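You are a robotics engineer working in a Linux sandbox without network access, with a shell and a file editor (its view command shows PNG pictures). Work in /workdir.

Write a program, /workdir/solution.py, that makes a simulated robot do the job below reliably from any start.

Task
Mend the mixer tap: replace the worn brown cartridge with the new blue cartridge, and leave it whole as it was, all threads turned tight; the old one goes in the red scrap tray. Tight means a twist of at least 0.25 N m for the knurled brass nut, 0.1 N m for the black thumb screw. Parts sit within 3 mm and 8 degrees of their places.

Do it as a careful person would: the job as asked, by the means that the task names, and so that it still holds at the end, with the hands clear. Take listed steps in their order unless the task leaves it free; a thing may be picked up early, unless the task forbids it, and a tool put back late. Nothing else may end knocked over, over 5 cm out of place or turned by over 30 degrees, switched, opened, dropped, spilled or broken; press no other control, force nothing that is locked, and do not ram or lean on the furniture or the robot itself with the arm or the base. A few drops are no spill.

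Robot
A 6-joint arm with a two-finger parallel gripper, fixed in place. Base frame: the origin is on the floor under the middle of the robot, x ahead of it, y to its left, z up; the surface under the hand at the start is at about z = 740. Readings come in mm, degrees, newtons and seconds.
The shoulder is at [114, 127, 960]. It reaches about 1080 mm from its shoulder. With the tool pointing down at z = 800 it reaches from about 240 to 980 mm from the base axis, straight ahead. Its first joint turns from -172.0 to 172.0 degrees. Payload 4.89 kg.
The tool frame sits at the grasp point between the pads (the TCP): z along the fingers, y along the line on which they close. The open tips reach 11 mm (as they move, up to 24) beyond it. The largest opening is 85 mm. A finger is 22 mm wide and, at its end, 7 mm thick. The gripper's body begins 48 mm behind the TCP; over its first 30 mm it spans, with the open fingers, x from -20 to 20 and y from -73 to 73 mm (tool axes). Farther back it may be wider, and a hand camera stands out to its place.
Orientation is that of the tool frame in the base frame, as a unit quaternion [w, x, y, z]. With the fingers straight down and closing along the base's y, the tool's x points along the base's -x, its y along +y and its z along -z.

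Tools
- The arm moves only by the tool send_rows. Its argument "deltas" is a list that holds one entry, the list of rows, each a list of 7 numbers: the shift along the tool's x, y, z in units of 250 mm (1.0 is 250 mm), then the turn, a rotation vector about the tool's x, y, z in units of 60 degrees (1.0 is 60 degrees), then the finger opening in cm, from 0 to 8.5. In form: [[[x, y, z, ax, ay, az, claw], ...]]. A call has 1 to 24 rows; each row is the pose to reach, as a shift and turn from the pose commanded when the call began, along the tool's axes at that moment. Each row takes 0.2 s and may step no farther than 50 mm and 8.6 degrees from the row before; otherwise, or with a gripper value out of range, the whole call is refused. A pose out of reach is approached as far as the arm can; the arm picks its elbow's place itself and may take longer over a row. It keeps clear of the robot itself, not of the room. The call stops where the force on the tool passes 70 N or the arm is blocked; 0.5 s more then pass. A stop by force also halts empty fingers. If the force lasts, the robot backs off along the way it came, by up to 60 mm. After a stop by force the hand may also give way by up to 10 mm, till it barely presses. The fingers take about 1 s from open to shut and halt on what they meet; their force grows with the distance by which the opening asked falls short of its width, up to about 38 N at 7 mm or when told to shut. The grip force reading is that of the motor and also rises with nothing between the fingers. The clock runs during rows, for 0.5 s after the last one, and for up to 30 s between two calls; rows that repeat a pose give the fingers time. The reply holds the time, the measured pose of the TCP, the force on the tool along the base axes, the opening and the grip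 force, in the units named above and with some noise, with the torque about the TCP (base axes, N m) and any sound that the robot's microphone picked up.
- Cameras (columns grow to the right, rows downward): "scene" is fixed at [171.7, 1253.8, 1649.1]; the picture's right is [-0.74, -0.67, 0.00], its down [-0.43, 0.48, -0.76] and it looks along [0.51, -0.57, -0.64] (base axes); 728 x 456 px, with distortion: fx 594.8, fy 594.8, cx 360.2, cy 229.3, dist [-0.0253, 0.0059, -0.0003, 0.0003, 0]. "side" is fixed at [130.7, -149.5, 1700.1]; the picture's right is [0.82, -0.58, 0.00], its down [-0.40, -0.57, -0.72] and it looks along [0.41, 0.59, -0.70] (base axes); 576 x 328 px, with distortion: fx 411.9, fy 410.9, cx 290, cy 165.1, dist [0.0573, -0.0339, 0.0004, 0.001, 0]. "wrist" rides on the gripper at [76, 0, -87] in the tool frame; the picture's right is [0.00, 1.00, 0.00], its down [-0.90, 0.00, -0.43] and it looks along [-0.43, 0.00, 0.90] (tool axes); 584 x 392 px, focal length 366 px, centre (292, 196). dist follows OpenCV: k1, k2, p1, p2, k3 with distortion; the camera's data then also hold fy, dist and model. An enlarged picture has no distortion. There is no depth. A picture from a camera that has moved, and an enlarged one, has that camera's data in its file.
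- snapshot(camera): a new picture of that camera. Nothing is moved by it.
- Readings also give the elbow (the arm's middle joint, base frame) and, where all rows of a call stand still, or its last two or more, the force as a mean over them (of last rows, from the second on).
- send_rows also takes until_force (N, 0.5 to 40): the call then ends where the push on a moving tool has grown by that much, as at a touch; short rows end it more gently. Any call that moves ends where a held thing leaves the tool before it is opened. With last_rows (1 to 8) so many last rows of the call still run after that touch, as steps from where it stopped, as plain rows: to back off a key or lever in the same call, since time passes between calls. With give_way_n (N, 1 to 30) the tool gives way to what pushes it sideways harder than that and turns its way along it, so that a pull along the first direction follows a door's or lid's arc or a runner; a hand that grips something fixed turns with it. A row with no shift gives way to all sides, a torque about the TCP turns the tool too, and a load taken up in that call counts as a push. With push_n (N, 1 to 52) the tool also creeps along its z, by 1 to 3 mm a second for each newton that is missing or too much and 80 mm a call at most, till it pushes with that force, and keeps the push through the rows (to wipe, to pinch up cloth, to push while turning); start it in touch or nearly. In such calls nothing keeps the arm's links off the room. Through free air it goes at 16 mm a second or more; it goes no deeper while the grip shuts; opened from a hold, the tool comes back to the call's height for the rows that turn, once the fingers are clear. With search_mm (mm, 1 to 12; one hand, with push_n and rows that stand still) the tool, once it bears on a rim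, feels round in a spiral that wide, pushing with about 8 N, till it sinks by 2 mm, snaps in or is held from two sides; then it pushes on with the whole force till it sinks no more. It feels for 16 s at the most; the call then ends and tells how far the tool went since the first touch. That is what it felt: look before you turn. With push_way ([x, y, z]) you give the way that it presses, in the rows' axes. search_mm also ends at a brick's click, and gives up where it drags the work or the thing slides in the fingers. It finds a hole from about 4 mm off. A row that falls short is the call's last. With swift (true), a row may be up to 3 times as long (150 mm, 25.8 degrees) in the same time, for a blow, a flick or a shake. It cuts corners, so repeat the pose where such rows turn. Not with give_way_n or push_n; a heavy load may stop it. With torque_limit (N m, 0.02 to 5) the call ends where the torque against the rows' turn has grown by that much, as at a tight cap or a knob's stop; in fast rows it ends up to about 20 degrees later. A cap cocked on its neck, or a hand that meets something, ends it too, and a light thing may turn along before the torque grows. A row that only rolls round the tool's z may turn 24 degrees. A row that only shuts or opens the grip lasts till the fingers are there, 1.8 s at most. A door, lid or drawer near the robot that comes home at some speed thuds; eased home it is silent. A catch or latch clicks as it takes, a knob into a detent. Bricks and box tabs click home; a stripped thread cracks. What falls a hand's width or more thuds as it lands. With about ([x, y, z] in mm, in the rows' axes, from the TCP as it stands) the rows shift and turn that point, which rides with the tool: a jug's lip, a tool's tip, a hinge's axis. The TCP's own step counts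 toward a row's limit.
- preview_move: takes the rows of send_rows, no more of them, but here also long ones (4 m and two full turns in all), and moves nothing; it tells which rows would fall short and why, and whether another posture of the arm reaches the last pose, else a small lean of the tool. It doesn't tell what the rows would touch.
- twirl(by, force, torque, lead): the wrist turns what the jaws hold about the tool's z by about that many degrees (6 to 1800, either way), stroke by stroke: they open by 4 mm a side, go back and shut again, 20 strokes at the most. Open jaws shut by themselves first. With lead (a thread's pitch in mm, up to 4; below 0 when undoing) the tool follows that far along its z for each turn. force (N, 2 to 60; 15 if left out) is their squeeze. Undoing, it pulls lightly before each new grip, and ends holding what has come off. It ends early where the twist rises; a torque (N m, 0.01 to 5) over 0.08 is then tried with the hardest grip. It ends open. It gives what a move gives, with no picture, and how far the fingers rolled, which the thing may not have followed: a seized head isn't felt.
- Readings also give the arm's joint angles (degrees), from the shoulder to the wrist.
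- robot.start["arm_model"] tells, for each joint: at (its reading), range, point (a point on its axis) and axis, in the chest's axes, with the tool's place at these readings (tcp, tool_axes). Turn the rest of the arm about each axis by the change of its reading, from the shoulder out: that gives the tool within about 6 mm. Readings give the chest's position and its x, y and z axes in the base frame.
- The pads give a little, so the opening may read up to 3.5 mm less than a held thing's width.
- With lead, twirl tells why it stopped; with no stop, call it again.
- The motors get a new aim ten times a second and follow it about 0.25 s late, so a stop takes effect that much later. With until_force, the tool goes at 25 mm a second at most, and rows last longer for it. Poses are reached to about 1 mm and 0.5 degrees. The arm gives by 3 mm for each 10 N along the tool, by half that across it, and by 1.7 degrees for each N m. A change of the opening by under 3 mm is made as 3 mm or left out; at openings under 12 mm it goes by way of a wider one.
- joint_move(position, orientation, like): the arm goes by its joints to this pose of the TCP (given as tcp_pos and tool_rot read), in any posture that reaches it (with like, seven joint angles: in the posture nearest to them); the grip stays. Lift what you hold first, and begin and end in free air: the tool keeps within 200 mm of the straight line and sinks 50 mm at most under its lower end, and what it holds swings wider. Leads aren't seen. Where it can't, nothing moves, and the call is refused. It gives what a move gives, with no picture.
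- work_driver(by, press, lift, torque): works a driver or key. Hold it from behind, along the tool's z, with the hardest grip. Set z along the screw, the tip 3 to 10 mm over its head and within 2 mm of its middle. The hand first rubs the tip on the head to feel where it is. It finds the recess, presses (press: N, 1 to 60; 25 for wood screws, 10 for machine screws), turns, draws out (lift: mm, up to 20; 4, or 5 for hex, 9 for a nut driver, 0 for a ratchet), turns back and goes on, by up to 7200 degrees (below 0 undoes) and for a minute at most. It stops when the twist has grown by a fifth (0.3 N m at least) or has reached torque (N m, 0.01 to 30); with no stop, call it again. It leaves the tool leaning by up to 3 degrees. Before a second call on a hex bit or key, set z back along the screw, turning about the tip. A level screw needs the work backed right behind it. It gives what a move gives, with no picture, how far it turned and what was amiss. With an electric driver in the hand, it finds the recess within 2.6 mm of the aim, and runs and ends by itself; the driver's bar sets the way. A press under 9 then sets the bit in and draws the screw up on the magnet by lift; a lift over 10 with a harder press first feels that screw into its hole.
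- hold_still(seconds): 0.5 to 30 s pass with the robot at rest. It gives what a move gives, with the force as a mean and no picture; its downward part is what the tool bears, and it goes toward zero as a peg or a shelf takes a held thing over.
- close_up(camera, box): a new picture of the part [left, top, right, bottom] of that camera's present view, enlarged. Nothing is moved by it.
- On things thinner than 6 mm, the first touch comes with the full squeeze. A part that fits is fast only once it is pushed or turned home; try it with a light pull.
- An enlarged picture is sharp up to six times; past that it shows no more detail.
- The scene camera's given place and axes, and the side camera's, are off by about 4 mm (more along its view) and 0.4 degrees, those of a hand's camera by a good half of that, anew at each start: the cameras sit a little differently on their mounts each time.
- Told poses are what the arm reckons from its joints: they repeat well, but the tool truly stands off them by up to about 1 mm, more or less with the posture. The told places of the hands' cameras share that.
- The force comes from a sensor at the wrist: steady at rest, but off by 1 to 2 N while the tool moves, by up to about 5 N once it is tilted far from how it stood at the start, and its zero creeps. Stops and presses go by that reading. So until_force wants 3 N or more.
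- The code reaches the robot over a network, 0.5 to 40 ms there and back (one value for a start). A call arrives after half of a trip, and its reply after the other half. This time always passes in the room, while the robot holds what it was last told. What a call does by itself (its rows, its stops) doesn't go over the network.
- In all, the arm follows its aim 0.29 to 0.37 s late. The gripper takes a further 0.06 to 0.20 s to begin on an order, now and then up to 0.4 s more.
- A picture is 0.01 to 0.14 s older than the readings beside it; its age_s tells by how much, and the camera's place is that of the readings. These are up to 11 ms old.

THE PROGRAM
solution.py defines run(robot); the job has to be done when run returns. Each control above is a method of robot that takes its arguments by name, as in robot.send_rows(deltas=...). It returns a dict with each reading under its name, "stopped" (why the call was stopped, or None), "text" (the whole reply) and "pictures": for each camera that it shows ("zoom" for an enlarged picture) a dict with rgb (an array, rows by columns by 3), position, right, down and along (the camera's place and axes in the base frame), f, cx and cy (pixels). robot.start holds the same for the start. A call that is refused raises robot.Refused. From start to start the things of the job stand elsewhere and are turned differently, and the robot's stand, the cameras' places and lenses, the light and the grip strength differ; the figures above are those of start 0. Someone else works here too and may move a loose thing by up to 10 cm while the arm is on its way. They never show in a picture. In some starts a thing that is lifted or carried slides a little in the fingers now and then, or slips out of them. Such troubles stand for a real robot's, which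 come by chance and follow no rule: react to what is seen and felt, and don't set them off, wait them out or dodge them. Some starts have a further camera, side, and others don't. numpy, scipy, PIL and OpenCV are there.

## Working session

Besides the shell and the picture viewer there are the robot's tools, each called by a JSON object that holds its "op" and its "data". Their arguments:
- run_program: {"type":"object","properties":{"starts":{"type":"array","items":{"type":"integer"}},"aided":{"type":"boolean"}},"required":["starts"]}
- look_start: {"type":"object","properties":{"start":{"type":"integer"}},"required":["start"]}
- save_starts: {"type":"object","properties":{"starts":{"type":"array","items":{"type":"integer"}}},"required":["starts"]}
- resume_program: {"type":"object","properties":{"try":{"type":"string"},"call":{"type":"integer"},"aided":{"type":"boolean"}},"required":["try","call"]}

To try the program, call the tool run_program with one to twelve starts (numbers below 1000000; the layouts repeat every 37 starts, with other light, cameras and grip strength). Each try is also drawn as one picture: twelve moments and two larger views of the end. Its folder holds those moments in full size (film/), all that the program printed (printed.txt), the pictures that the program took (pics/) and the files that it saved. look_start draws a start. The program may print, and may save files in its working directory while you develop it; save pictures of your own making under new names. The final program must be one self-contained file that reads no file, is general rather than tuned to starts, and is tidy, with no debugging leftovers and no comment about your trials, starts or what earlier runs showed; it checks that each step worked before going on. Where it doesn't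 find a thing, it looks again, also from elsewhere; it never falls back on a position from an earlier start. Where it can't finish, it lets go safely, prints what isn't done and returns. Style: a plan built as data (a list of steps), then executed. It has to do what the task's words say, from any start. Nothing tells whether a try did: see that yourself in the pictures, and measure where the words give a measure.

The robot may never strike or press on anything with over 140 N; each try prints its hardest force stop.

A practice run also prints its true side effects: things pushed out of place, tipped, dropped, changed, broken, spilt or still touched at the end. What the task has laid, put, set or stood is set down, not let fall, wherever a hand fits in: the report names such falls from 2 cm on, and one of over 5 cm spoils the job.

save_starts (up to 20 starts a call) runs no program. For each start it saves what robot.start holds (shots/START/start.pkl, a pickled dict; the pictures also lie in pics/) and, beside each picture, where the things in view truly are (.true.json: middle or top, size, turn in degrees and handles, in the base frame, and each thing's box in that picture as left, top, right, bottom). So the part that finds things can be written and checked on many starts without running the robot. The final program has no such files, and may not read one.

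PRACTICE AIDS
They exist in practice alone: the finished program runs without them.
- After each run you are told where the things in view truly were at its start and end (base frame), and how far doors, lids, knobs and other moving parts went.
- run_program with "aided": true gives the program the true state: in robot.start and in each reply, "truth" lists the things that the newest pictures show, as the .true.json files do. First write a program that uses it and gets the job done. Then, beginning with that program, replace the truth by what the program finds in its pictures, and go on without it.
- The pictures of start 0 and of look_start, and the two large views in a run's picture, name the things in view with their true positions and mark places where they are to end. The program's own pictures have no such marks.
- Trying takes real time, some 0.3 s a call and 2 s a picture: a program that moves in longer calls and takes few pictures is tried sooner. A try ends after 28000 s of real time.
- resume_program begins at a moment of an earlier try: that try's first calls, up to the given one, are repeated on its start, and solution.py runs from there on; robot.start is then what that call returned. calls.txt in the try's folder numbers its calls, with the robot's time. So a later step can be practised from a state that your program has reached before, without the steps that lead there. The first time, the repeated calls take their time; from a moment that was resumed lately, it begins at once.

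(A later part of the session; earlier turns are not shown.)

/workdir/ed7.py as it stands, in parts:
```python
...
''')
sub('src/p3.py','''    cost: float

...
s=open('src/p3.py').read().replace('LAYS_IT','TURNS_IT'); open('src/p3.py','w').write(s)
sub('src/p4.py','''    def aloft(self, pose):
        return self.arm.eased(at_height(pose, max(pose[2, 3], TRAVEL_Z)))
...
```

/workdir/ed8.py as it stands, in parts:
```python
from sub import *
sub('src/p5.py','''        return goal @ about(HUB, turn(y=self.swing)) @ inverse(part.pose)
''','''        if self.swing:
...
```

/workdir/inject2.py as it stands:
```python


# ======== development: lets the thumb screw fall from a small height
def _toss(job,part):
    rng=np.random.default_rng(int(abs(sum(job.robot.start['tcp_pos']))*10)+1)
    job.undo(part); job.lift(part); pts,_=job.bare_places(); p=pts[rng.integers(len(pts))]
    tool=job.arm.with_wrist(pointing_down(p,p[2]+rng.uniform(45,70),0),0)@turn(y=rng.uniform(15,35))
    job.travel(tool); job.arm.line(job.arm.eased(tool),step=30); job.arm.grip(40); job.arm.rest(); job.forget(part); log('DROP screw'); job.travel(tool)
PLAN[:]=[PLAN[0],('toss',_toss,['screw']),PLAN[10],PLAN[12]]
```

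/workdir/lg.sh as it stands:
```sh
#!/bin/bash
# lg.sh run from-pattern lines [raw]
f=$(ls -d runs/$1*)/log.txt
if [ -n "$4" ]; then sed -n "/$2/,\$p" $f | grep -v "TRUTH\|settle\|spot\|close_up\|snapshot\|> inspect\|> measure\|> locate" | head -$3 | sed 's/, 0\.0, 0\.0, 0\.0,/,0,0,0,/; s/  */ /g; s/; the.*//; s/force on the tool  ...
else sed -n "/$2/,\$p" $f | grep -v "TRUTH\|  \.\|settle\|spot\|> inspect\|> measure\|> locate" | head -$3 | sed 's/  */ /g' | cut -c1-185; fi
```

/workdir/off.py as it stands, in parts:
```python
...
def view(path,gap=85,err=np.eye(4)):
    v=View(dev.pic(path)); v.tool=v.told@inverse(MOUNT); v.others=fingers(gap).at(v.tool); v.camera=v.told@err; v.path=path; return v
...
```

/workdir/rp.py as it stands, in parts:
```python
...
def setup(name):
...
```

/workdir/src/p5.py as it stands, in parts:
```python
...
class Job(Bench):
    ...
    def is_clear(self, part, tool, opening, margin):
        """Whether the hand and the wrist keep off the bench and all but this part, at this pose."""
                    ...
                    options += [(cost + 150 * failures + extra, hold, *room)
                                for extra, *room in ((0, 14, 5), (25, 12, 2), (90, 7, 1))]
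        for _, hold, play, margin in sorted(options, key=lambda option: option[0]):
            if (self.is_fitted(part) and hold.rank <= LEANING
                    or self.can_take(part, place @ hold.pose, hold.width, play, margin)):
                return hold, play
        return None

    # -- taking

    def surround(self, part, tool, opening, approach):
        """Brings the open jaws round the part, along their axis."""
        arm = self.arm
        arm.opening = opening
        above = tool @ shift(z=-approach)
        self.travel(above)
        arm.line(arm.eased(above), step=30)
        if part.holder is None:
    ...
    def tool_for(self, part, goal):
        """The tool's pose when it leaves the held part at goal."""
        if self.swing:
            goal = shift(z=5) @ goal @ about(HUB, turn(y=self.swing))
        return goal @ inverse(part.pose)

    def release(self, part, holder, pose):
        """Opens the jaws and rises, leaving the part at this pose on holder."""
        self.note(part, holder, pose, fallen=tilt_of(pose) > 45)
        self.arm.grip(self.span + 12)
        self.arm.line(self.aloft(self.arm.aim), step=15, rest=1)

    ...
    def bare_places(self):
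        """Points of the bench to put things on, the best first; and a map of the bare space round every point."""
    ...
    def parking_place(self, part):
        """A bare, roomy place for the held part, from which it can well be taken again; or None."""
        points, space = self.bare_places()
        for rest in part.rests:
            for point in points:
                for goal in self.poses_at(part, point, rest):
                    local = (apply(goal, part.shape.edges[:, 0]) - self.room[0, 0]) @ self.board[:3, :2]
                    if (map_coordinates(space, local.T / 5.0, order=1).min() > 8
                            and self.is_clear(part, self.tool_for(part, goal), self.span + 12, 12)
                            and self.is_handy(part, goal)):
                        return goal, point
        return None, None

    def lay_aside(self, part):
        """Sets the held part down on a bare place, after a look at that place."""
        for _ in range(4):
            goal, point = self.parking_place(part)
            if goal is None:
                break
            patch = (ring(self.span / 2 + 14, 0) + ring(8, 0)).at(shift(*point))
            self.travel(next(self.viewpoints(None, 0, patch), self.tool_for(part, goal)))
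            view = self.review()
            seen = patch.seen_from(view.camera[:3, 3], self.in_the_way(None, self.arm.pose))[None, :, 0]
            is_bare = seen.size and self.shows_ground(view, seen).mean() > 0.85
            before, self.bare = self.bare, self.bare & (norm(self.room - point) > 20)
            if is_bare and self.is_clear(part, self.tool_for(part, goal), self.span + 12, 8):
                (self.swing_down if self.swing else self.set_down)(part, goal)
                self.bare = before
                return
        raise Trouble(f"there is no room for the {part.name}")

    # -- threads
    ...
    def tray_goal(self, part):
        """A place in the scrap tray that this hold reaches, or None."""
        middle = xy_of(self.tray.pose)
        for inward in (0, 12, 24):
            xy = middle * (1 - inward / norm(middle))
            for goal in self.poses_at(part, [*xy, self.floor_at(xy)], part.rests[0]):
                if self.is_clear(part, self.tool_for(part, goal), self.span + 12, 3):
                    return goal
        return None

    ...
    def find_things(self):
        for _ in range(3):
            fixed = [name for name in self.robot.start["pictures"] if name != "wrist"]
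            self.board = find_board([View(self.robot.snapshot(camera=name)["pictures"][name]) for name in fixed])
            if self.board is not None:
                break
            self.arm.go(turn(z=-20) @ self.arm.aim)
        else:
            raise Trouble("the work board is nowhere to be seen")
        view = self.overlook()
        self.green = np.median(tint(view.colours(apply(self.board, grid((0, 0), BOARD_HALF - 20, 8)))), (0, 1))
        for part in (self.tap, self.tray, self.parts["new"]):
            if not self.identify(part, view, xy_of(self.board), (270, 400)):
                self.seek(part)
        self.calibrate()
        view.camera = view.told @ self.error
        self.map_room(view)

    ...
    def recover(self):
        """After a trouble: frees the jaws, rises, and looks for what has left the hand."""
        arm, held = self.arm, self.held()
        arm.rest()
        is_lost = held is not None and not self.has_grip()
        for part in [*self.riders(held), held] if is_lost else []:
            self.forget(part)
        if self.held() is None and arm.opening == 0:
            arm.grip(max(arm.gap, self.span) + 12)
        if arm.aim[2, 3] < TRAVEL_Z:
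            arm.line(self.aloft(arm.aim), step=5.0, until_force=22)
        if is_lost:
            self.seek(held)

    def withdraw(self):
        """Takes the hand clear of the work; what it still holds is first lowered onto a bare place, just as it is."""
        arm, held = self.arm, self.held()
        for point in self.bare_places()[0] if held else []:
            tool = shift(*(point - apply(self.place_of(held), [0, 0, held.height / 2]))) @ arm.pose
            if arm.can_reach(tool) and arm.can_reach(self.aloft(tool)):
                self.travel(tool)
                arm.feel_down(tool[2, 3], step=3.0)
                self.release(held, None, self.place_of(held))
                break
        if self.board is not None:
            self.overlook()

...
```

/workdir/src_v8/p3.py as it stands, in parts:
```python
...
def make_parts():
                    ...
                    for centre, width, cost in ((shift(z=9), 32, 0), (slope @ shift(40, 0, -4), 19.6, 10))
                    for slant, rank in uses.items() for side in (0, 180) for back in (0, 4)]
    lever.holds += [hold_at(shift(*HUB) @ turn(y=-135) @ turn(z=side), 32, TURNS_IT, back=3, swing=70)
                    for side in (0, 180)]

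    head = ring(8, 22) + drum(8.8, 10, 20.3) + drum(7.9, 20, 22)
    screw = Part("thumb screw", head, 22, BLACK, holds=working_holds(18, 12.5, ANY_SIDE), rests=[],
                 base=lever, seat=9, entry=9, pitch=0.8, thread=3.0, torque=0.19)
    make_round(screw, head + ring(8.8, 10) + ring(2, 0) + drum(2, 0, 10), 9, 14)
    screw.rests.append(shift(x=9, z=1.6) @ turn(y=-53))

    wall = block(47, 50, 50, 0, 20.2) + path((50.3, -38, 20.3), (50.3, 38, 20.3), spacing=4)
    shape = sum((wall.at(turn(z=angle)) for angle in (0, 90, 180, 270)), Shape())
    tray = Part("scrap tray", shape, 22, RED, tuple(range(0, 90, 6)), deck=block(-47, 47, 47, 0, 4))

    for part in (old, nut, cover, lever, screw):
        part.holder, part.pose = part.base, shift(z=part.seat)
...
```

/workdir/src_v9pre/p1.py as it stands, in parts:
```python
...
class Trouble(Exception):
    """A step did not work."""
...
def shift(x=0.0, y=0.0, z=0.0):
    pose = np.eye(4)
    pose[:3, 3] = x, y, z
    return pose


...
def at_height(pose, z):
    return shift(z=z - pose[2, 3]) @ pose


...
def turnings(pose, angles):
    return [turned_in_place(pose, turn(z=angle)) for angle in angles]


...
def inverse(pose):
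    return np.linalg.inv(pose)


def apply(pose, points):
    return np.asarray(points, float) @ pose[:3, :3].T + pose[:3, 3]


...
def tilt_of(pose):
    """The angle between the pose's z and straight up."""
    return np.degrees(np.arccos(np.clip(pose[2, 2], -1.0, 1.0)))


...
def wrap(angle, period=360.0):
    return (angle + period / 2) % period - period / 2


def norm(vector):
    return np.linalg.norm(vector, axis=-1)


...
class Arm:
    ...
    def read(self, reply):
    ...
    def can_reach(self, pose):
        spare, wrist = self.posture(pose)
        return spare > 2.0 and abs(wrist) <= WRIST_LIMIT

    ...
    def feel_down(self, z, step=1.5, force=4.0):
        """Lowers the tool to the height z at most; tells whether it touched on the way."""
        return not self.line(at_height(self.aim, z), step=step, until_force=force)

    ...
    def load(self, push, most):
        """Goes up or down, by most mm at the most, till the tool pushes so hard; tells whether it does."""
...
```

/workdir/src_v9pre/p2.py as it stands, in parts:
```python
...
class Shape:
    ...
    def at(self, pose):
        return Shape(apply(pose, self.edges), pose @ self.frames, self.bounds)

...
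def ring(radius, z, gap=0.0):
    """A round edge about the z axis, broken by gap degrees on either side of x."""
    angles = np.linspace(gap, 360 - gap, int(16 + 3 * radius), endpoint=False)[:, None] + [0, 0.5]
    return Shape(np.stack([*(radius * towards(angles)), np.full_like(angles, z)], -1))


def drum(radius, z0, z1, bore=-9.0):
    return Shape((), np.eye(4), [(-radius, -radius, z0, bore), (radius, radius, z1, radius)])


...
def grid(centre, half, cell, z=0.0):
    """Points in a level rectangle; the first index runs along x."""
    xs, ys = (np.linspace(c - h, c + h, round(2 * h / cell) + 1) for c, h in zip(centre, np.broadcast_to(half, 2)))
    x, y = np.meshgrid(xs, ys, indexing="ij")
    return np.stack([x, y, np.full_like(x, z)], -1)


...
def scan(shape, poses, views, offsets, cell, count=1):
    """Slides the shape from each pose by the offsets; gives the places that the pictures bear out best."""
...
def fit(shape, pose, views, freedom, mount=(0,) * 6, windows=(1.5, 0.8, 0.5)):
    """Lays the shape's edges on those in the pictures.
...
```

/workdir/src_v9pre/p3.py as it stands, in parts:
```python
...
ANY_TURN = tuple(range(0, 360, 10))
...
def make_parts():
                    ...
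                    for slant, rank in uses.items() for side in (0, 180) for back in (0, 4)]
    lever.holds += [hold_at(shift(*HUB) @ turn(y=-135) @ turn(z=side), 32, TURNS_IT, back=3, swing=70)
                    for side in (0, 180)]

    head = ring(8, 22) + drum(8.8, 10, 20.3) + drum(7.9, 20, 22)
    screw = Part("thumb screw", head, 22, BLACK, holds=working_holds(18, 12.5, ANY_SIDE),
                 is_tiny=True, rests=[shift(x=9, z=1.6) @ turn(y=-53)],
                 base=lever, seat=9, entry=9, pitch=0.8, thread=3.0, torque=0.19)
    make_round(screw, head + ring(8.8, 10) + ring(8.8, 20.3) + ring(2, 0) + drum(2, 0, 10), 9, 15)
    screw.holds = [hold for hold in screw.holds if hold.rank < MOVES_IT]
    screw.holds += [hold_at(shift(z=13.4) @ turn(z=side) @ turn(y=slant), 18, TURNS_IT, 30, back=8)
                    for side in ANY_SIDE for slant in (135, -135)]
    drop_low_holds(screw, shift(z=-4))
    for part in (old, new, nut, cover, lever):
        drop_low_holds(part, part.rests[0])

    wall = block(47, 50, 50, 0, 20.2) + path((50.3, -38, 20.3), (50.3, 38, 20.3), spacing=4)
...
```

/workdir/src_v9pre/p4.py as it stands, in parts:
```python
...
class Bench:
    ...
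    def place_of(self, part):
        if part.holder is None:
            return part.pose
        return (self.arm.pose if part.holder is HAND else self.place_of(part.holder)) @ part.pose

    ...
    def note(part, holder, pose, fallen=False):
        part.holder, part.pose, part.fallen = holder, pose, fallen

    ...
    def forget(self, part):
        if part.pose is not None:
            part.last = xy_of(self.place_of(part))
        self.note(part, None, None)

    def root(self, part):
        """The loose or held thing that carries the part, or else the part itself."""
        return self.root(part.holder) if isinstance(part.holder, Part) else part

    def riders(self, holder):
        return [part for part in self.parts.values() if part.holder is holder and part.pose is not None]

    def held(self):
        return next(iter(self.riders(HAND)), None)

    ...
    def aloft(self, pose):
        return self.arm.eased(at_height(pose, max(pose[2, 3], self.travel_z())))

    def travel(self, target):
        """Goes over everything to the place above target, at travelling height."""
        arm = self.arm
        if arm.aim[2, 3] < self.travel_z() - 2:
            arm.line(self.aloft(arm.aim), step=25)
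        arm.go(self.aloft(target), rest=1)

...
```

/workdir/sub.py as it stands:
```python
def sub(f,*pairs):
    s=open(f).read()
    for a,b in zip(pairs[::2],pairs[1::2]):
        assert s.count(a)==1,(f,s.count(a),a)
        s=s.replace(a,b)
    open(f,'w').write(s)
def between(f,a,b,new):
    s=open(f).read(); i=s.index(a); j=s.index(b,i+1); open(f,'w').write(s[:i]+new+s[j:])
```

```bash
cd /workdir && cat > t21.py <<'E'
exec(open('rp.py').read())
import pickle,sys
D=pickle.load(open('screwset.pkl','rb')); j,L,P=setup('033_start85'); s=j.parts['screw']; j.note(s,None,None,True)
seen={}
DD=[]
for d in D:
    k=(d['name'],d['near'],tuple(d['truth'][0])); seen[k]=seen.get(k,0)+1
    if seen[k]<=(2 if d['near'] else 2): DD.append(d)
bulk=drum(8.8,10,20.3)+drum(7.9,20,22)+drum(2,0,10)
V={'V0':s.plain,'V1':bulk+ring(8.8,10)+ring(8,22)+ring(2,0),'V2':drum(8.8,10,21.3)+drum(2,0,10)+ring(8.8,10)+ring(8.6,21.5)+ring(2,0),
   'V3':bulk+ring(8.8,10)+ring(8,22)+ring(2,0)+ring(2,10.1)}
centre=shift(z=11)
for d in DD:
    vs=[view(p,85,d['err']) for p in d['paths']]; line=f"{d['name'][4:]} {d['n']:3d} {'near' if d['near'] else 'FAR '} t{d['truth'][2]:3.0f}"
    for key in sys.argv[1].split(','):
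      shape=V[key].at(inverse(centre))
      for cell in map(float,sys.argv[2].split(',')):
        R=[]; t=time.time()
        for rest in s.rests:
            rest=rest@shift(z=11); level=at_height(rest,749+rest[2,3]); level[:2,3]=d['mid'][:2]
            for H in np.reshape(ANY_TURN,(3,-1)):
                for g in scan(shape,turnings(level,H),vs,grid((0,0),12*cell,cell),cell):
                    pose,_,share=fit(shape,g,vs,(4,4,4,10,10,0),windows=np.array((3,2,1.5,1,.7))*cell/2); R.append((share,pose))
        R.sort(key=lambda r:-r[0]); ok=[norm(p[:3,3]-d['truth'][0])<3.5 and abs(tilt_of(p)-d['truth'][2])<10 and (d['truth'][2]>170 or abs(wrap(np.degrees(np.arctan2(p[1,2],p[0,2]))-d['truth'][1]+90))<15) for _,p in R]
        line+=f" | {key}/{cell} {max([r[0] for r,o in zip(R,ok) if o],default=0):.2f} {max([r[0] for r,o in zip(R,ok) if not o],default=0):.2f}"
    print(line,f'{time.time()-t:.1f}s',flush=True)
E
time python3 t21.py V0,V1,V2 2,1
```

```text
start83  71 near t 90 | V0/2.0 0.00 0.63 | V0/1.0 0.00 0.65 | V1/2.0 0.00 0.70 | V1/1.0 0.00 0.73 | V2/2.0 0.00 0.67 | V2/1.0 0.00 0.70 2.3s
start84  72 near t180 | V0/2.0 0.73 0.42 | V0/1.0 0.76 0.43 | V1/2.0 0.67 0.41 | V1/1.0 0.70 0.45 | V2/2.0 0.71 0.43 | V2/1.0 0.76 0.45 2.3s
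start84 106 near t 90 | V0/2.0 0.63 0.35 | V0/1.0 0.67 0.38 | V1/2.0 0.72 0.35 | V1/1.0 0.74 0.52 | V2/2.0 0.67 0.62 | V2/1.0 0.70 0.63 2.5s
start85  72 near t 90 | V0/2.0 0.00 0.33 | V0/1.0 0.52 0.49 | V1/2.0 0.58 0.48 | V1/1.0 0.59 0.52 | V2/2.0 0.57 0.55 | V2/1.0 0.59 0.55 2.3s
start85  82 FAR  t 90 | V0/2.0 0.00 0.35 | V0/1.0 0.00 0.38 | V1/2.0 0.00 0.29 | V1/1.0 0.00 0.37 | V2/2.0 0.00 0.34 | V2/1.0 0.00 0.35 2.3s
start85 102 FAR  t 90 | V0/2.0 0.00 0.56 | V0/1.0 0.00 0.48 | V1/2.0 0.00 0.39 | V1/1.0 0.00 0.83 | V2/2.0 0.00 0.66 | V2/1.0 0.00 0.69 2.2s
start85 114 near t 90 | V0/2.0 0.00 0.34 | V0/1.0 0.52 0.47 | V1/2.0 0.57 0.47 | V1/1.0 0.58 0.53 | V2/2.0 0.55 0.53 | V2/1.0 0.58 0.55 2.4s
start86  72 near t 90 | V0/2.0 0.00 0.46 | V0/1.0 0.74 0.46 | V1/2.0 0.81 0.52 | V1/1.0 0.85 0.52 | V2/2.0 0.75 0.50 | V2/1.0 0.74 0.58 2.3s
start86  92 FAR  t 90 | V0/2.0 0.00 0.51 | V0/1.0 0.00 0.48 | V1/2.0 0.00 0.54 | V1/1.0 0.00 0.68 | V2/2.0 0.00 0.54 | V2/1.0 0.00 0.70 2.1s
start86 104 near t 90 | V0/2.0 0.00 0.41 | V0/1.0 0.65 0.44 | V1/2.0 0.71 0.49 | V1/1.0 0.71 0.55 | V2/2.0 0.60 0.45 | V2/1.0 0.65 0.50 2.2s
start86 129 FAR  t 90 | V0/2.0 0.00 0.40 | V0/1.0 0.00 0.23 | V1/2.0 0.00 0.30 | V1/1.0 0.00 0.26 | V2/2.0 0.00 0.28 | V2/1.0 0.00 0.25 2.3s
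start87  76 near t 90 | V0/2.0 0.00 0.68 | V0/1.0 0.00 0.70 | V1/2.0 0.00 0.77 | V1/1.0 0.00 0.79 | V2/2.0 0.00 0.74 | V2/1.0 0.00 0.79 2.2s
start88  71 near t 90 | V0/2.0 0.00 0.58 | V0/1.0 0.00 0.59 | V1/2.0 0.00 0.66 | V1/1.0 0.00 0.63 | V2/2.0 0.00 0.63 | V2/1.0 0.00 0.61 2.1s
real	3m16.591s
user	3m7.780s
sys	0m8.246s
```

```bash
cd /workdir && python3 - <<'E'
from sub import *
sub('src/p3.py','head + ring(8.8, 10) + ring(8.8, 20.3) + ring(2, 0) + drum(2, 0, 10)','head + ring(8.8, 10) + ring(2, 0) + drum(2, 0, 10)')
sub('src/p5.py',
'''and self.is_clear(part, self.tool_for(part, goal), self.span + 12, 12)
''','''and self.can_leave(part, goal, 12)
''',
'''if is_bare and self.is_clear(part, self.tool_for(part, goal), self.span + 12, 8):''','''if is_bare and self.can_leave(part, goal, 8):''',
'''                if self.is_clear(part, self.tool_for(part, goal), self.span + 12, 3):''','''                if self.can_leave(part, goal, 3):''',
'''    # -- taking
''','''    def can_leave(self, part, goal, margin):
        """Whether the jaws can open with the held part at goal; low fingertips may touch down just before it."""
        return self.is_clear(part, shift(z=3 * part.fallen) @ self.tool_for(part, goal), self.span + 12, margin)

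    # -- taking
''',
'''    def lay_aside(self, part):
''','''    def unload(self, part):
        """Lowers the held part onto a bare place just as it is held, and lets go of it."""
        arm = self.arm
        for point in self.bare_places()[0]:
            tool = shift(*(point - apply(self.place_of(part), [0, 0, part.height / 2]))) @ arm.pose
            if arm.can_reach(tool) and arm.can_reach(self.aloft(tool)):
                self.travel(tool)
                arm.feel_down(tool[2, 3], step=3.0)
                self.release(part, None, self.place_of(part))
                return self.forget(part)

    def lay_aside(self, part):
''',
'''        raise Trouble(f"there is no room for the {part.name}")
''','''        self.unload(part)
        raise Trouble(f"there is no good place for the {part.name}")
''')
between('src/p5.py','    def withdraw(self):','        if self.board is not None:','''    def withdraw(self):
        """Takes the hand clear of the work, empty."""
        if self.held() is not None:
            self.unload(self.held())
''')
E
./mk.sh inject2.py; python3 undef.py; sed -n '/def unload/,/# -- threads/p' src/p5.py
```

```text
undefined set()
attrs set()
unused {'run', '__add__'} set()
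long []
    def unload(self, part):
        """Lowers the held part onto a bare place just as it is held, and lets go of it."""
        arm = self.arm
        for point in self.bare_places()[0]:
            tool = shift(*(point - apply(self.place_of(part), [0, 0, part.height / 2]))) @ arm.pose
            if arm.can_reach(tool) and arm.can_reach(self.aloft(tool)):
                self.travel(tool)
                arm.feel_down(tool[2, 3], step=3.0)
                self.release(part, None, self.place_of(part))
                return self.forget(part)

    def lay_aside(self, part):
        """Sets the held part down on a bare place, after a look at that place."""
        for _ in range(4):
            goal, point = self.parking_place(part)
            if goal is None:
                break
            patch = (ring(self.span / 2 + 14, 0) + ring(8, 0)).at(shift(*point))
            self.travel(next(self.viewpoints(None, 0, patch), self.tool_for(part, goal)))
            view = self.review()
            seen = patch.seen_from(view.camera[:3, 3], self.in_the_way(None, self.arm.pose))[None, :, 0]
            is_bare = seen.size and self.shows_ground(view, seen).mean() > 0.85
            before, self.bare = self.bare, self.bare & (norm(self.room - point) > 20)
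            if is_bare and self.can_leave(part, goal, 8):
                (self.swing_down if self.swing else self.set_down)(part, goal)
                self.bare = before
                return
        self.unload(part)
        raise Trouble(f"there is no good place for the {part.name}")

    # -- threads
```

```bash
cd /workdir && python3 - <<'E'
from sub import *
sub('src/p4.py','''    def root(self, part):
''','''    def lose(self, part):
        """Forgets where the part is, and where the things are that it carried."""
        for each in [*self.riders(part), part]:
            self.forget(each)

    def root(self, part):
''')
sub('src/p5.py','''                return self.forget(part)
''','''                return self.lose(part)
''','''        for part in [*self.riders(held), held] if is_lost else []:
            self.forget(part)
''','''        if is_lost:
            self.lose(held)
''')
E
./mk.sh inject2.py; python3 undef.py
```

```text
undefined set()
attrs set()
unused {'run', '__add__'} set()
long []
```

{"op": "run_program", "data": {"starts": [84,85,86,89,90,91], "aided": true}}

```text
start 84: the program ran to its end; ended at 421 s after 284 calls; force stops 0; side effects: none; picture: runs/034_start84/film.png
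truly, at the start (base frame, mm): mixer tap middle [712.0, 563.0, 794.0], turned -52.0 degrees; blue cartridge middle [765.0, 376.0, 778.0], turned 80.0 degrees; tap lever middle [707.0, 559.0, 879.0], turned -52.0 degrees; chrome cover middle [736.0, 581.0, 845.0], turned -52.0 degrees; black thumb screw middle [736.0, 581.0, 884.0], turned -52.0 degrees; scrap top [708.0, 277.0, 753.0], turned 94.0 degrees
truly, at the end (base frame, mm): mixer tap middle [712.0, 563.0, 794.0], turned -52.0 degrees; blue cartridge middle [765.0, 376.0, 778.0], turned 80.0 degrees; tap lever middle [707.0, 559.0, 877.0], turned -52.0 degrees; chrome cover middle [736.0, 581.0, 845.0], turned -52.0 degrees; black thumb screw middle [736.0, 581.0, 887.0], turned -94.0 degrees; scrap top [708.0, 277.0, 753.0], turned 94.0 degrees; green work board middle [722.0, 509.0, 754.0], turned -85.0 degrees; red scrap tray middle [708.0, 277.0, 760.0], turned 94.0 degrees
Could not toss: the arm doesn't reach so far.
Could not toss: the thumb screw is nowhere to be seen.
Could not toss: the arm doesn't reach so far.
Could not toss: the thumb screw is nowhere to be seen.
Not done: toss; turn the thumb screw tight; take the hand clear.

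start 85: the program ran to its end; ended at 301 s after 196 calls; force stops 0; side effects: none; picture: runs/034_start85/film.png
truly, at the start (base frame, mm): mixer tap middle [701.0, 510.0, 794.0], turned -68.0 degrees; blue cartridge middle [769.0, 380.0, 778.0], turned 172.0 degrees; tap lever middle [695.0, 508.0, 879.0], turned -68.0 degrees; chrome cover middle [729.0, 522.0, 845.0], turned -68.0 degrees; black thumb screw middle [729.0, 522.0, 884.0], turned -68.0 degrees; scrap top [667.0, 222.0, 753.0], turned -91.0 degrees; red scrap tray middle [667.0, 222.0, 760.0], turned -91.0 degrees
truly, at the end (base frame, mm): mixer tap middle [701.0, 510.0, 794.0], turned -68.0 degrees; blue cartridge middle [769.0, 379.0, 778.0], turned 172.0 degrees; tap lever middle [695.0, 507.0, 879.0], turned -69.0 degrees; chrome cover middle [729.0, 521.0, 845.0], turned -68.0 degrees; black thumb screw middle [729.0, 521.0, 884.0], turned -49.0 degrees; scrap top [667.0, 221.0, 753.0], turned -91.0 degrees; green work board middle [717.0, 465.0, 754.0], turned -91.0 degrees; red scrap tray middle [667.0, 221.0, 760.0], turned -91.0 degrees
The tap is mended.

start 86: the program ran to its end; ended at 451 s after 280 calls; force stops 0; side effects: none; picture: runs/034_start86/film.png
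truly, at the start (base frame, mm): mixer tap middle [693.0, 479.0, 794.0], turned -49.0 degrees; blue cartridge middle [755.0, 305.0, 778.0], turned 17.0 degrees; tap lever middle [688.0, 475.0, 879.0], turned -49.0 degrees; chrome cover middle [716.0, 499.0, 845.0], turned -49.0 degrees; black thumb screw middle [716.0, 499.0, 884.0], turned -49.0 degrees; scrap top [673.0, 152.0, 753.0], turned -44.0 degrees
truly, at the end (base frame, mm): mixer tap middle [693.0, 479.0, 794.0], turned -49.0 degrees; blue cartridge middle [755.0, 305.0, 778.0], turned 17.0 degrees; tap lever middle [688.0, 475.0, 876.0], turned -49.0 degrees; chrome cover middle [716.0, 499.0, 845.0], turned -49.0 degrees; black thumb screw middle [720.0, 498.0, 892.0], turned -36.0 degrees; scrap top [673.0, 152.0, 753.0], turned -44.0 degrees; green work board middle [714.0, 389.0, 754.0], turned -86.0 degrees; red scrap tray middle [673.0, 152.0, 760.0], turned -44.0 degrees
Could not turn the thumb screw tight: the thumb screw isn't between the fingers.
Could not turn the thumb screw tight: the thumb screw is nowhere to be seen.
Could not turn the thumb screw tight: the thumb screw is nowhere to be seen.
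Not done: turn the thumb screw tight; take the hand clear.

start 89: the program ran to its end; ended at 302 s after 181 calls; force stops 0; side effects: none; picture: runs/034_start89/film.png
truly, at the start (base frame, mm): mixer tap middle [791.0, 217.0, 794.0], turned -76.0 degrees; blue cartridge middle [798.0, 107.0, 778.0], turned 76.0 degrees; tap lever middle [785.0, 216.0, 879.0], turned -76.0 degrees; chrome cover middle [820.0, 225.0, 845.0], turned -76.0 degrees; black thumb screw middle [820.0, 225.0, 884.0], turned -76.0 degrees; scrap top [784.0, 5.0, 753.0], turned -83.0 degrees
truly, at the end (base frame, mm): mixer tap middle [790.0, 217.0, 794.0], turned -76.0 degrees; blue cartridge middle [798.0, 107.0, 778.0], turned 76.0 degrees; tap lever middle [784.0, 216.0, 879.0], turned -76.0 degrees; chrome cover middle [820.0, 225.0, 845.0], turned -76.0 degrees; black thumb screw middle [820.0, 225.0, 884.0], turned -121.0 degrees; scrap top [784.0, 5.0, 753.0], turned -83.0 degrees; green work board middle [797.0, 254.0, 754.0], turned -83.0 degrees; red scrap tray middle [784.0, 5.0, 760.0], turned -83.0 degrees
The tap is mended.

start 90: the program ran to its end; ended at 326 s after 215 calls; force stops 0; side effects: none; picture: runs/034_start90/film.png
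truly, at the start (base frame, mm): mixer tap middle [718.0, 352.0, 794.0], turned -103.0 degrees; blue cartridge middle [777.0, 199.0, 778.0], turned 68.0 degrees; tap lever middle [712.0, 353.0, 879.0], turned -103.0 degrees; chrome cover middle [747.0, 345.0, 845.0], turned -103.0 degrees; black thumb screw middle [747.0, 345.0, 884.0], turned -103.0 degrees; scrap top [723.0, 61.0, 753.0], turned -90.0 degrees
truly, at the end (base frame, mm): mixer tap middle [718.0, 352.0, 794.0], turned -103.0 degrees; blue cartridge middle [777.0, 199.0, 778.0], turned 68.0 degrees; tap lever middle [711.0, 353.0, 879.0], turned -104.0 degrees; chrome cover middle [747.0, 345.0, 845.0], turned -103.0 degrees; black thumb screw middle [747.0, 345.0, 884.0], turned -106.0 degrees; scrap top [723.0, 61.0, 753.0], turned -90.0 degrees; green work board middle [769.0, 306.0, 754.0], turned -90.0 degrees; red scrap tray middle [723.0, 61.0, 760.0], turned -90.0 degrees
The tap is mended.

start 91: the program ran to its end; ended at 447 s after 295 calls; force stops 0; side effects: none; picture: runs/034_start91/film.png
truly, at the start (base frame, mm): mixer tap middle [695.0, 381.0, 794.0], turned -93.0 degrees; blue cartridge middle [746.0, 178.0, 778.0], turned -171.0 degrees; tap lever middle [689.0, 381.0, 879.0], turned -93.0 degrees; chrome cover middle [725.0, 379.0, 845.0], turned -93.0 degrees; black thumb screw middle [725.0, 379.0, 884.0], turned -93.0 degrees; scrap top [658.0, 87.0, 753.0], turned -86.0 degrees
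truly, at the end (base frame, mm): mixer tap middle [695.0, 381.0, 794.0], turned -93.0 degrees; blue cartridge middle [746.0, 179.0, 778.0], turned -171.0 degrees; tap lever middle [688.0, 382.0, 879.0], turned -94.0 degrees; chrome cover middle [725.0, 380.0, 845.0], turned -93.0 degrees; black thumb screw middle [725.0, 380.0, 884.0], turned -110.0 degrees; scrap top [658.0, 87.0, 753.0], turned -86.0 degrees; green work board middle [686.0, 335.0, 754.0], turned -86.0 degrees; red scrap tray middle [658.0, 87.0, 760.0], turned -86.0 degrees
Could not turn the thumb screw tight: the arm doesn't reach so far.
Could not turn the thumb screw tight: the arm was stopped in row 5: the held thing left the tool; the commanded pose is now the measured one.
Could not turn the thumb screw tight: the thumb screw is no longer as it was seen.
Could not turn the thumb screw tight: the arm was stopped in row 1: the held thing left the tool; the commanded pose is now the measured one.
The tap is mended.
```

```bash
cd /workdir; ./lg.sh 034_start84 "> undo" 70 raw | cut -c1-200 | head -75
```

```text
 17.0 #16 > undo thumb screw
 19.9 #17 .5 [0.0,0,0,0, 0.0, -100.2, 85.0] p[738.4, 578.7, 930.5] j19.6 F[0.2, 0.1, 0.7] T0.0 g85.0
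 21.3 #18 .4 [2.2, 3.8, 0.0, -0.0, -0.0, -20.1, 85.0] p[735.5, 581.6, 930.2] j-0.1 F[0.0, 0.3, 0.4] T0.0 g85.0
 21.3 #20 < measure True s0.82 tap at [735.62 581.78 749. ] h-142.5 lean0.0 | err[0.05 0.71 0. ] -0.5 tilt0
 21.3 #20 > surround thumb screw
 23.8 #21 .7 [0.0,0,0,0, 0.0, 145.1, 32.0] p[735.0, 581.6, 930.3] j145.1 F[0.4, 0.3, 0.3] T-0.01 g31.6
 25.2 #22 .4 [0.3, 0.2,0,0,0, 19.9, 32.0] p[735.4, 582.0, 930.1] j164.9 F[0.3, 0.0, 0.4] T0.01 g31.6
 26.0 #23 .1 [-0.0, 0.0, 4.6, 0.0, -0.0, -0.0, 32.0] p[735.3, 582.1, 925.6] j164.8 F[0.3, 0.3, 0.5] T0.02 g31.6
 27.5 #24 .4 [-0.0, 0.5, 15.7, 0.0, -0.0, -0.0, 32.0] {'until_force': 4.0} p[735.2, 581.8, 909.8] j164.8 F[0.0, -0.1, 1.0] T0.02 g31.6
 28.5 #25 .2 [0.0,0,0,0, 0.0, 0.0, 32.0] p[735.3, 581.9, 910.0] j164.8 F[0.04, -0.07, 0.95] T0.01 g31.6
 29.9 #26 .1 [0.0,0,0,0, 0.0, 0.0, 0.0] p[735.9, 581.4, 910.0] j164.8 F[0.46, -0.37, 0.87] T0.02 g17.6
 33.4 #27 .14 [0.0, 0.0, -0.7, 0.0, 0.0, -330.0, 0.0] p[735.8, 581.3, 910.8] j-165.1 F[-0.2, 0.1, 0.7] T0.0 g17.6
 34.4 #28 .1 [0.0,0,0,0, 0.0, 0.0, 28.0] p[735.8, 581.3, 910.7] j-165.1 F[-0.1, 0.25, 0.52] T0.01 g28.1
 37.8 #29 .14 [0.0, 0.0, -0.1, 0.0, 0.0, 330.1, 28.0] p[735.6, 581.3, 910.2] j165.2 F[0.6, 0.1, 0.4] T0.0 g28.1
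 39.3 #30 .1 [0.0,0,0,0, 0.0, 0.0, 0.0] p[735.6, 581.2, 910.3] j165.2 F[0.57, 0.05, 0.62] T0.0 g17.6
 42.7 #31 .14 [0.0, 0.0, -0.7, 0.0, 0.0, -330.0, 0.0] p[735.6, 581.4, 910.8] j-165.0 F[0.2, -0.3, 0.3] T-0.02 g17.6
 43.7 #32 .1 [0.0,0,0,0, 0.0, 0.0, 28.0] p[735.6, 581.4, 910.8] j-165.0 F[0.4, 0.01, 0.2] T0.0 g28.1
 47.2 #33 .14 [0.0, 0.0, -0.0, 0.0, 0.0, 330.0, 28.0] p[735.5, 581.1, 911.1] j165.1 F[0.2, 0.1, 0.4] T0.0 g28.1
 48.6 #34 .1 [0.0,0,0,0, 0.0, 0.0, 0.0] p[735.5, 581.1, 911.2] j165.1 F[0.2, 0.1, 0.48] T0.0 g17.6
 52.0 #35 .14 [0.0, 0.0, -0.7, 0.0, 0.0, -330.0, 0.0] p[735.5, 581.3, 911.8] j-164.8 F[-0.3, -0.5, 0.5] T-0.01 g17.6
 53.2 #36 .1 [0.0,0,0,0, 0.0, 0.0, 28.0] p[735.5, 581.3, 911.8] j-164.8 F[0.07, 0.06, 0.28] T0.02 g28.1
 56.7 #37 .14 [0.0,0,0,0, 0.0, 329.8, 28.0] p[736.0, 581.6, 911.9] j164.9 F[0.6, 0.1, 0.5] T0.0 g28.1
 58.1 #38 .1 [0.0,0,0,0, 0.0, 0.0, 0.0] p[736.1, 581.6, 911.9] j164.9 F[0.5, 0.12, 0.67] T0.01 g17.6
 61.5 #39 .14 [0.0, 0.0, -0.7, 0.0, 0.0, -330.0, 0.0] p[736.1, 581.5, 912.7] j-165.1 F[0.5, 0.2, 0.5] T-0.02 g17.6
 61.5 #39 > is_fast
 62.6 #40 .2 [0.0,0,0,0, 0.0, 0.0, 0.0] p[736.1, 581.5, 912.7] j-165.1 F[0.34, 0.14, 0.33] T0.0 g17.6
 63.8 #41 .3 [0.0, 0.0, -1.7, 0.0, -0.0, -0.0, 0.0] p[736.1, 581.5, 912.7] j-165.1 F[-0.16, -0.46, -4.02] T0.01 g17.6
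 64.6 #42 .1 [0.0, 0.0, 1.7, 0.0, -0.0, -0.0, 0.0] p[736.1, 581.5, 912.7] j-165.1 F[-0.3, -0.3, 0.3] T0.01 g17.6
 64.6 #42 < is_fast True
 65.7 #43 .1 [0.0,0,0,0, 0.0, 0.0, 28.0] p[736.1, 581.5, 912.7] j-165.1 F[0.27, -0.05, 0.08] T-0.01 g28.1
 69.1 #44 .14 [0.0,0,0,0, 0.0, 330.1, 28.0] p[736.1, 581.4, 912.5] j164.9 F[0.6, -0.2, 0.7] T0.0 g28.1
 70.5 #45 .1 [0.0,0,0,0, 0.0, 0.0, 0.0] p[736.0, 581.5, 912.4] j164.9 F[0.45, 0.15, 0.55] T-0.01 g17.6
 74.0 #46 .14 [0.0, 0.0, -0.7, 0.0, 0.0, -330.0, 0.0] p[735.8, 581.4, 913.1] j-165.1 F[0.3, 0.0, 0.6] T0.01 g17.6
 74.0 #46 > is_fast
 75.0 #47 .2 [0.0,0,0,0, 0.0, 0.0, 0.0] p[735.8, 581.3, 913.2] j-165.0 F[0.29, -0.03, 0.45] T0.0 g17.6
 76.2 #48 .3 [0.0, 0.0, -1.8, 0.0, 0.0, -0.0, 0.0] p[736.0, 581.2, 915.0] j-165.0 F[0.14, 0.06, 0.09] T0.0 g17.6
 77.5 #49 .3 [0.0, 0.0, -1.2, 0.0, 0.0, -0.0, 0.0] p[735.7, 581.1, 916.0] j-165.0 F[0.35, 0.16, -0.03] T0.0 g17.6
 78.5 #50 .2 [0.0, 0.0, 3.0, 0.0, 0.0, -0.0, 0.0] p[735.8, 581.3, 913.7] j-165.0 F[0.1, 0.2, 0.1] T0.0 g17.6
 78.5 #50 < is_fast False
 78.5 #50 > lift thumb screw
 79.9 #51 .4 [0.0, 0.0, -13.0, 0.0, 0.0, -0.0, 0.0] {'until_force': 7} p[735.8, 581.4, 926.1] j-165.0 F[0.3, -0.3, 0.2] T0.0 g17.6
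 81.0 #52 .2 [0.0, 0.0, -3.4, 0.0, 0.0, -0.0, 0.0] p[735.7, 581.3, 929.5] j-165.0 F[0.5, -0.1, 0.1] T-0.01 g17.6
 81.0 #53 < inspect True s0.98 thumb screw at [734.16 581.83 892.18] h-142.5 lean2.1 rel[ -1.24 0.95 -37.33 -1.72 2.17 -159.52] | err[-1.48 0.68 -0.83] 150.5 tilt0
 83.6 #54 .7 [0.0,0,0,0, 0.0, 145.0, 0.0] p[736.0, 581.5, 929.5] j-20.4 F[0.3, 0.0, 0.1] T0.0 g17.6
 84.6 #55 .6 [-133.8, 135.1, 0.0, -2.6, 29.7, 9.7, 0.0] p[734.0, 588.7, 929.6] j-19.5 F[0.4, 0.2, 0.5] T0.0 g17.6 out of reach, approached as far as the arm can: row 1 (row 1: joint 3 
 84.6 #55 > recover
 85.7 #56 .2 [0.0,0,0,0, 0.0, 0.0, 0.0] p[734.1, 588.6, 929.6] j-19.5 F[0.4, -0.15, 0.5] T0.0 g17.6
 86.7 #57 .1 [0.0, 0.0, -0.4, 0.1, -0.5, -0.0, 0.0] {'until_force': 22} p[733.8, 588.4, 929.6] j-19.0 F[0.5, -0.4, 0.6] T0.01 g17.6
 86.7 #57 > undo thumb screw
 88.1 #58 .4 [-42.7, -15.4, -0.2, 0.5, -9.8, 19.4, 0.0] p[772.6, 612.1, 930.0] j-0.2 F[0.0, -0.6, 0.5] T0.03 g17.6
 88.1 #60 < measure False s0.00 thumb screw at [778.82 615.87 893.36] h53.1 lean10.8 rel[ -1.24 0.95 -37.33 -1.72 2.17 -159.52] | err[ 1.07 -0.22 0.16] 151.1 tilt9
 89.4 #61 .2 [0.0,0,0,0, 0.0, 37.6, 0.0] p[772.8, 612.2, 929.7] j37.4 F[-0.2, -0.4, 0.2] T0.03 g17.6
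 90.8 #62 .4 [-6.2, -44.3, -4.6, 5.1, 3.2, 22.4, 0.0] p[774.6, 567.7, 929.6] j57.6 F[0.6, 0.0, 0.3] T0.02 g17.6
 90.8 #64 < measure False s0.00 thumb screw at [777.07 567.37 892.32] h-7.3 lean3.5 rel[ -1.24 0.95 -37.33 -1.72 2.17 -159.52] | err[ 0.4 -0.6 -0.7] 150.7 tilt3
 90.8 #64 > seek thumb screw
 90.8 #64 > gauge thumb screw
 92.1 #65 .2 [0.0,0,0,0, 0.0, -37.6, 0.0] p[774.9, 567.8, 929.7] j20.1 F[0.4, 0.1, 0.5] T0.02 g17.6
 93.5 #66 .4 [35.9, 20.4, -1.3, 1.1, 3.4, -22.0, 0.0] p[736.0, 581.3, 929.5] j0.2 F[0.2, -0.3, 0.6] T0.0 g17.6
 93.5 #68 < measure True s0.67 tap at [735.04 581.6 749. ] h-142.6 lean0.0 | err[-0.55 0.56 0. ] -0.6 tilt0
 93.5 #69 < gauge False s0.45 thumb screw at [735.04 581.6 873. ] h-142.6 lean0.0 rel[0. 0. 9. 0. 0. 0.] | err[ -0.96 0.6 -20. ] -44.6 tilt0
 93.5 #69 > gauge thumb screw
 95.8 #70 .5 [0.0,0,0,0, 0.0, 99.8, 0.0] p[736.0, 580.8, 929.8] j99.9 F[-0.2, -0.8, 0.4] T0.0 g17.6
 97.3 #71 .4 [0.1, -0.6, 0.0, -0.0, 0.0, 20.2, 0.0] p[735.4, 580.5, 929.8] j120.1 F[0.3, 0.0, 0.4] T-0.01 g17.6
 97.3 #73 < measure True s0.66 tap at [735.26 581.71 749. ] h-142.5 lean0.0 | err[-0.31 0.64 0. ] -0.5 tilt0
 97.3 #74 < gauge False s0.34 thumb screw at [735.26 581.71 873. ] h-142.5 lean0.0 rel[0. 0. 9. 0. 0. 0.] | err[ 0.26 1.71 -20. ] 75.5 tilt0
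 97.3 #74 > survey thumb screw lever
 99.7 #75 .1 [0.0,0,0,0, 0.0, 0.0, 85.0] p[735.4, 580.5, 929.9] j120.1 F[0.3, -0.02, 0.4] T0.01 g85.0
 101.4 #76 .5 [0.0,0,0,0, 0.0, -100.1, 85.0] p[735.3, 581.0, 930.2] j20.0 F[-0.1, -0.3, 0.4] T0.0 g85.0
 102.8 #77 .4 [-0.8, 0.2,0,0,0, -19.9, 85.0] p[736.3, 581.5, 929.4] j0.2 F[0.0, -0.4, 0.7] T0.01 g85.0
 103.9 #79 .2 [0.0,0,0,0, 0.0, 39.8, 85.0] p[735.3, 581.0, 929.9] j40.2 F[0.2, -0.2, 0.6] T0.0 g85.0
```

```bash
cd /workdir && for r in 033_start87 034_start91; do grep -B4 -m1 "doesn't reach" runs/$r/log.txt | sed 's/  */ /g' | cut -c1-260; echo; done; ./lg.sh 034_start86 "DROP" 50 | cut -c1-190
```

```text
 146.1 #98 .close_up {'camera': 'wrist', 'box': [211, 195, 376, 306]}
 146.1 #98 < inspect True s0.58 thumb screw at [800.44 553.94 785.32] h150.0 lean98.6 FALLEN rel[ 14.36 0.78 -15.8 -0.08 -98.13 -0.3 ] | err[ 0.13 0.56 -0.32] -179.0 tilt90
 148.2 #99 TRUTH black thumb screw [791.0, 559.0, 784.0] #98 -> [789.0, 557.0, 771.0] 64.0 85
 148.2 #99 .5 [2.3, 0.6, 19.4, -0.1, -8.3, -1.0, 0.0] {'until_force': 4.0} p[786.4, 558.2, 789.2] j-121.9 F[0.1, 0.0, 0.2] T0.0 g17.7 out of reach, approached as far as the arm can: row 4 (row 4: joint 3 
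 148.2 #99 ! set_down the arm doesn't reach so far [('black thumb screw', [789.0, 557.0, 771.0], 64.0, 85, 99)]

 142.4 #92 .snapshot {'camera': 'wrist'}
 142.4 #92 > set_down thumb screw
 144.1 #93 TRUTH black thumb screw [756.0, 530.0, 910.0] #92 -> [732.0, 516.0, 909.0] 34.0 73
 144.1 #93 .10 [40.7, -7.9, -0.0, -19.8, 31.4, 55.9, 0.0] p[735.1, 513.9, 928.8] j23.1 F[0.0, 0.1, -0.6] T-0.01 g17.2 out of reach, approached as far as the arm can: row 5 (row 5: joint 3 
 144.1 #93 ! set_down the arm doesn't reach so far [('black thumb screw', [732.0, 516.0, 909.0], 34.0, 73, 93)]

 92.1 #59 DROP screw
 94.8 #61 > seek thumb screw
 96.7 #63 > survey thumb screw
 106.6 #72 triangulate 3 [804.31 157.98 758. ] [794.2 157.02 757.03] h9 tilt90
 106.6 #72 < survey True s0.36 thumb screw at [794.2 157.02 757.03] h8.5 lean90.1 FALLEN | err[ 0.08 -1.35 -0.98] 179.5 tilt90
 106.6 #72 < seek None s0.36 thumb screw at [794.2 157.02 757.03] h8.5 lean90.1 FALLEN | err[ 0.08 -1.35 -0.98] 179.5 tilt90
 106.6 #72 > offer thumb screw
 106.6 #72 > take thumb screw
 118.0 #76 < measure True s0.71 thumb screw at [794.16 157.04 757.03] h8.7 lean90.1 FALLEN | err[ 0.03 -1.3 -0.98] 179.7 tilt90
 118.0 #76 hold thumb screw (3, 18, 14, 0, 210)
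 118.0 #76 > surround thumb screw
 120.8 #79 < measure True s0.70 thumb screw at [794.31 157.28 757.03] h8.8 lean90.1 FALLEN | err[ 0.18 -1.04 -0.98] 179.8 tilt90
 128.3 #84 > lift thumb screw
 140.1 #90 < inspect True s0.61 thumb screw at [796.21 156.26 911.84] h-0.5 lean90.7 FALLEN rel[ 13.47 0.95 -18.16 -0.7 -90.68 -0.35] | err[ 2.11 -0.26 -1.29] 170.5 tilt90
 140.1 #90 > lay_aside thumb screw
 144.6 #92 > set_down thumb screw
 148.4 #95 < inspect True s0.57 thumb screw at [667.35 625.16 775.39] h-149.9 lean53.0 FALLEN rel[ 13.53 0.51 -18.88 -1. -90.55 -0.6 ] | err[2.99 0.5 0.02] -31.9 tilt52
 156.9 #99 > take thumb screw
 158.7 #102 < measure True s0.63 thumb screw at [668.98 626.24 750.6 ] h-152.3 lean53.0 FALLEN | err[ 0.76 -0.68 -0.78] -2.3 tilt90
 158.7 #102 hold thumb screw (2, 18, 14, 14, 148)
 158.7 #102 > surround thumb screw
 161.7 #105 < measure True s0.57 thumb screw at [668.39 627.95 750.6 ] h-159.1 lean53.0 FALLEN | err[ 0.6 0.09 -0.78] -9.1 tilt90
 167.4 #108 > lift thumb screw
 178.5 #113 < inspect True s0.86 thumb screw at [682.83 627.37 891.97] h-136.9 lean35.8 FALLEN rel[ 6.87 -0.49 -38.8 -1.83 -30.89 -3.15] | err[ 1.05 1.07 -1.11] 3.1 tilt85
 180.8 #116 < measure True s0.85 tap at [715.79 498.31 749. ] h-140.0 lean0.0 | err[0.05 0.2 0. ] -1.0 tilt0
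 182.9 #118 < inspect True s0.67 thumb screw at [716.07 498.23 892.4 ] h-151.1 lean1.3 FALLEN rel[ 7.08 -0.43 -39.39 -2.58 -31.26 -4.67] | err[ 2.24 0.03 -0.6 ] -24.1 tilt52
 206.1 #123 ! offer the thumb screw isn't between the fingers [('black thumb screw', [717.0, 499.0, 891.0], -29.0, 64, 123)]
 206.1 #123 > recover
 210.7 #126 > seek thumb screw
 210.7 #126 > gauge thumb screw
 212.6 #129 < measure True s0.68 tap at [715.98 497.77 749. ] h-139.9 lean0.0 | err[ 0.26 -0.35 0. ] -0.9 tilt0
 212.6 #130 < gauge False s0.57 thumb screw at [715.98 497.77 873. ] h-139.9 lean0.0 rel[0. 0. 9. 0. 0. 0.] | err[-4.02 -0.23 -8. ] -13.9 tilt86
 212.6 #130 > gauge thumb screw
 216.3 #134 < measure True s0.65 tap at [716. 498.12 749. ] h-139.6 lean0.0 | err[ 0.38 -0.12 0. ] -0.6 tilt0
 216.3 #135 < gauge False s0.28 thumb screw at [716. 498.12 873. ] h-139.6 lean0.0 rel[0. 0. 9. 0. 0. 0.] | err[-4. 0.12 -8. ] -13.6 tilt86
 216.3 #135 > survey thumb screw lever
 227.4 #145 triangulate 3 [715.79 498.31 896. ] False
 227.4 #145 < survey False s0.37 
 237.9 #148 > survey thumb screw
 247.9 #157 triangulate 3 [818.99 504.9 757.22] False
 247.9 #157 < survey False s0.08 
 257.6 #159 > survey thumb screw
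 267.4 #168 triangulate 3 [796.13 501.59 757.22] False
 267.4 #168 < survey False s0.06 
 278.6 #171 > survey thumb screw
 289.0 #181 triangulate 3 [795.13 510.55 757.22] False
 289.0 #181 < survey False s0.11 
 300.1 #184 > survey thumb screw
 310.7 #193 triangulate 3 [884.05 469.17 748.22] False
 310.7 #193 < survey False s0.18 
```

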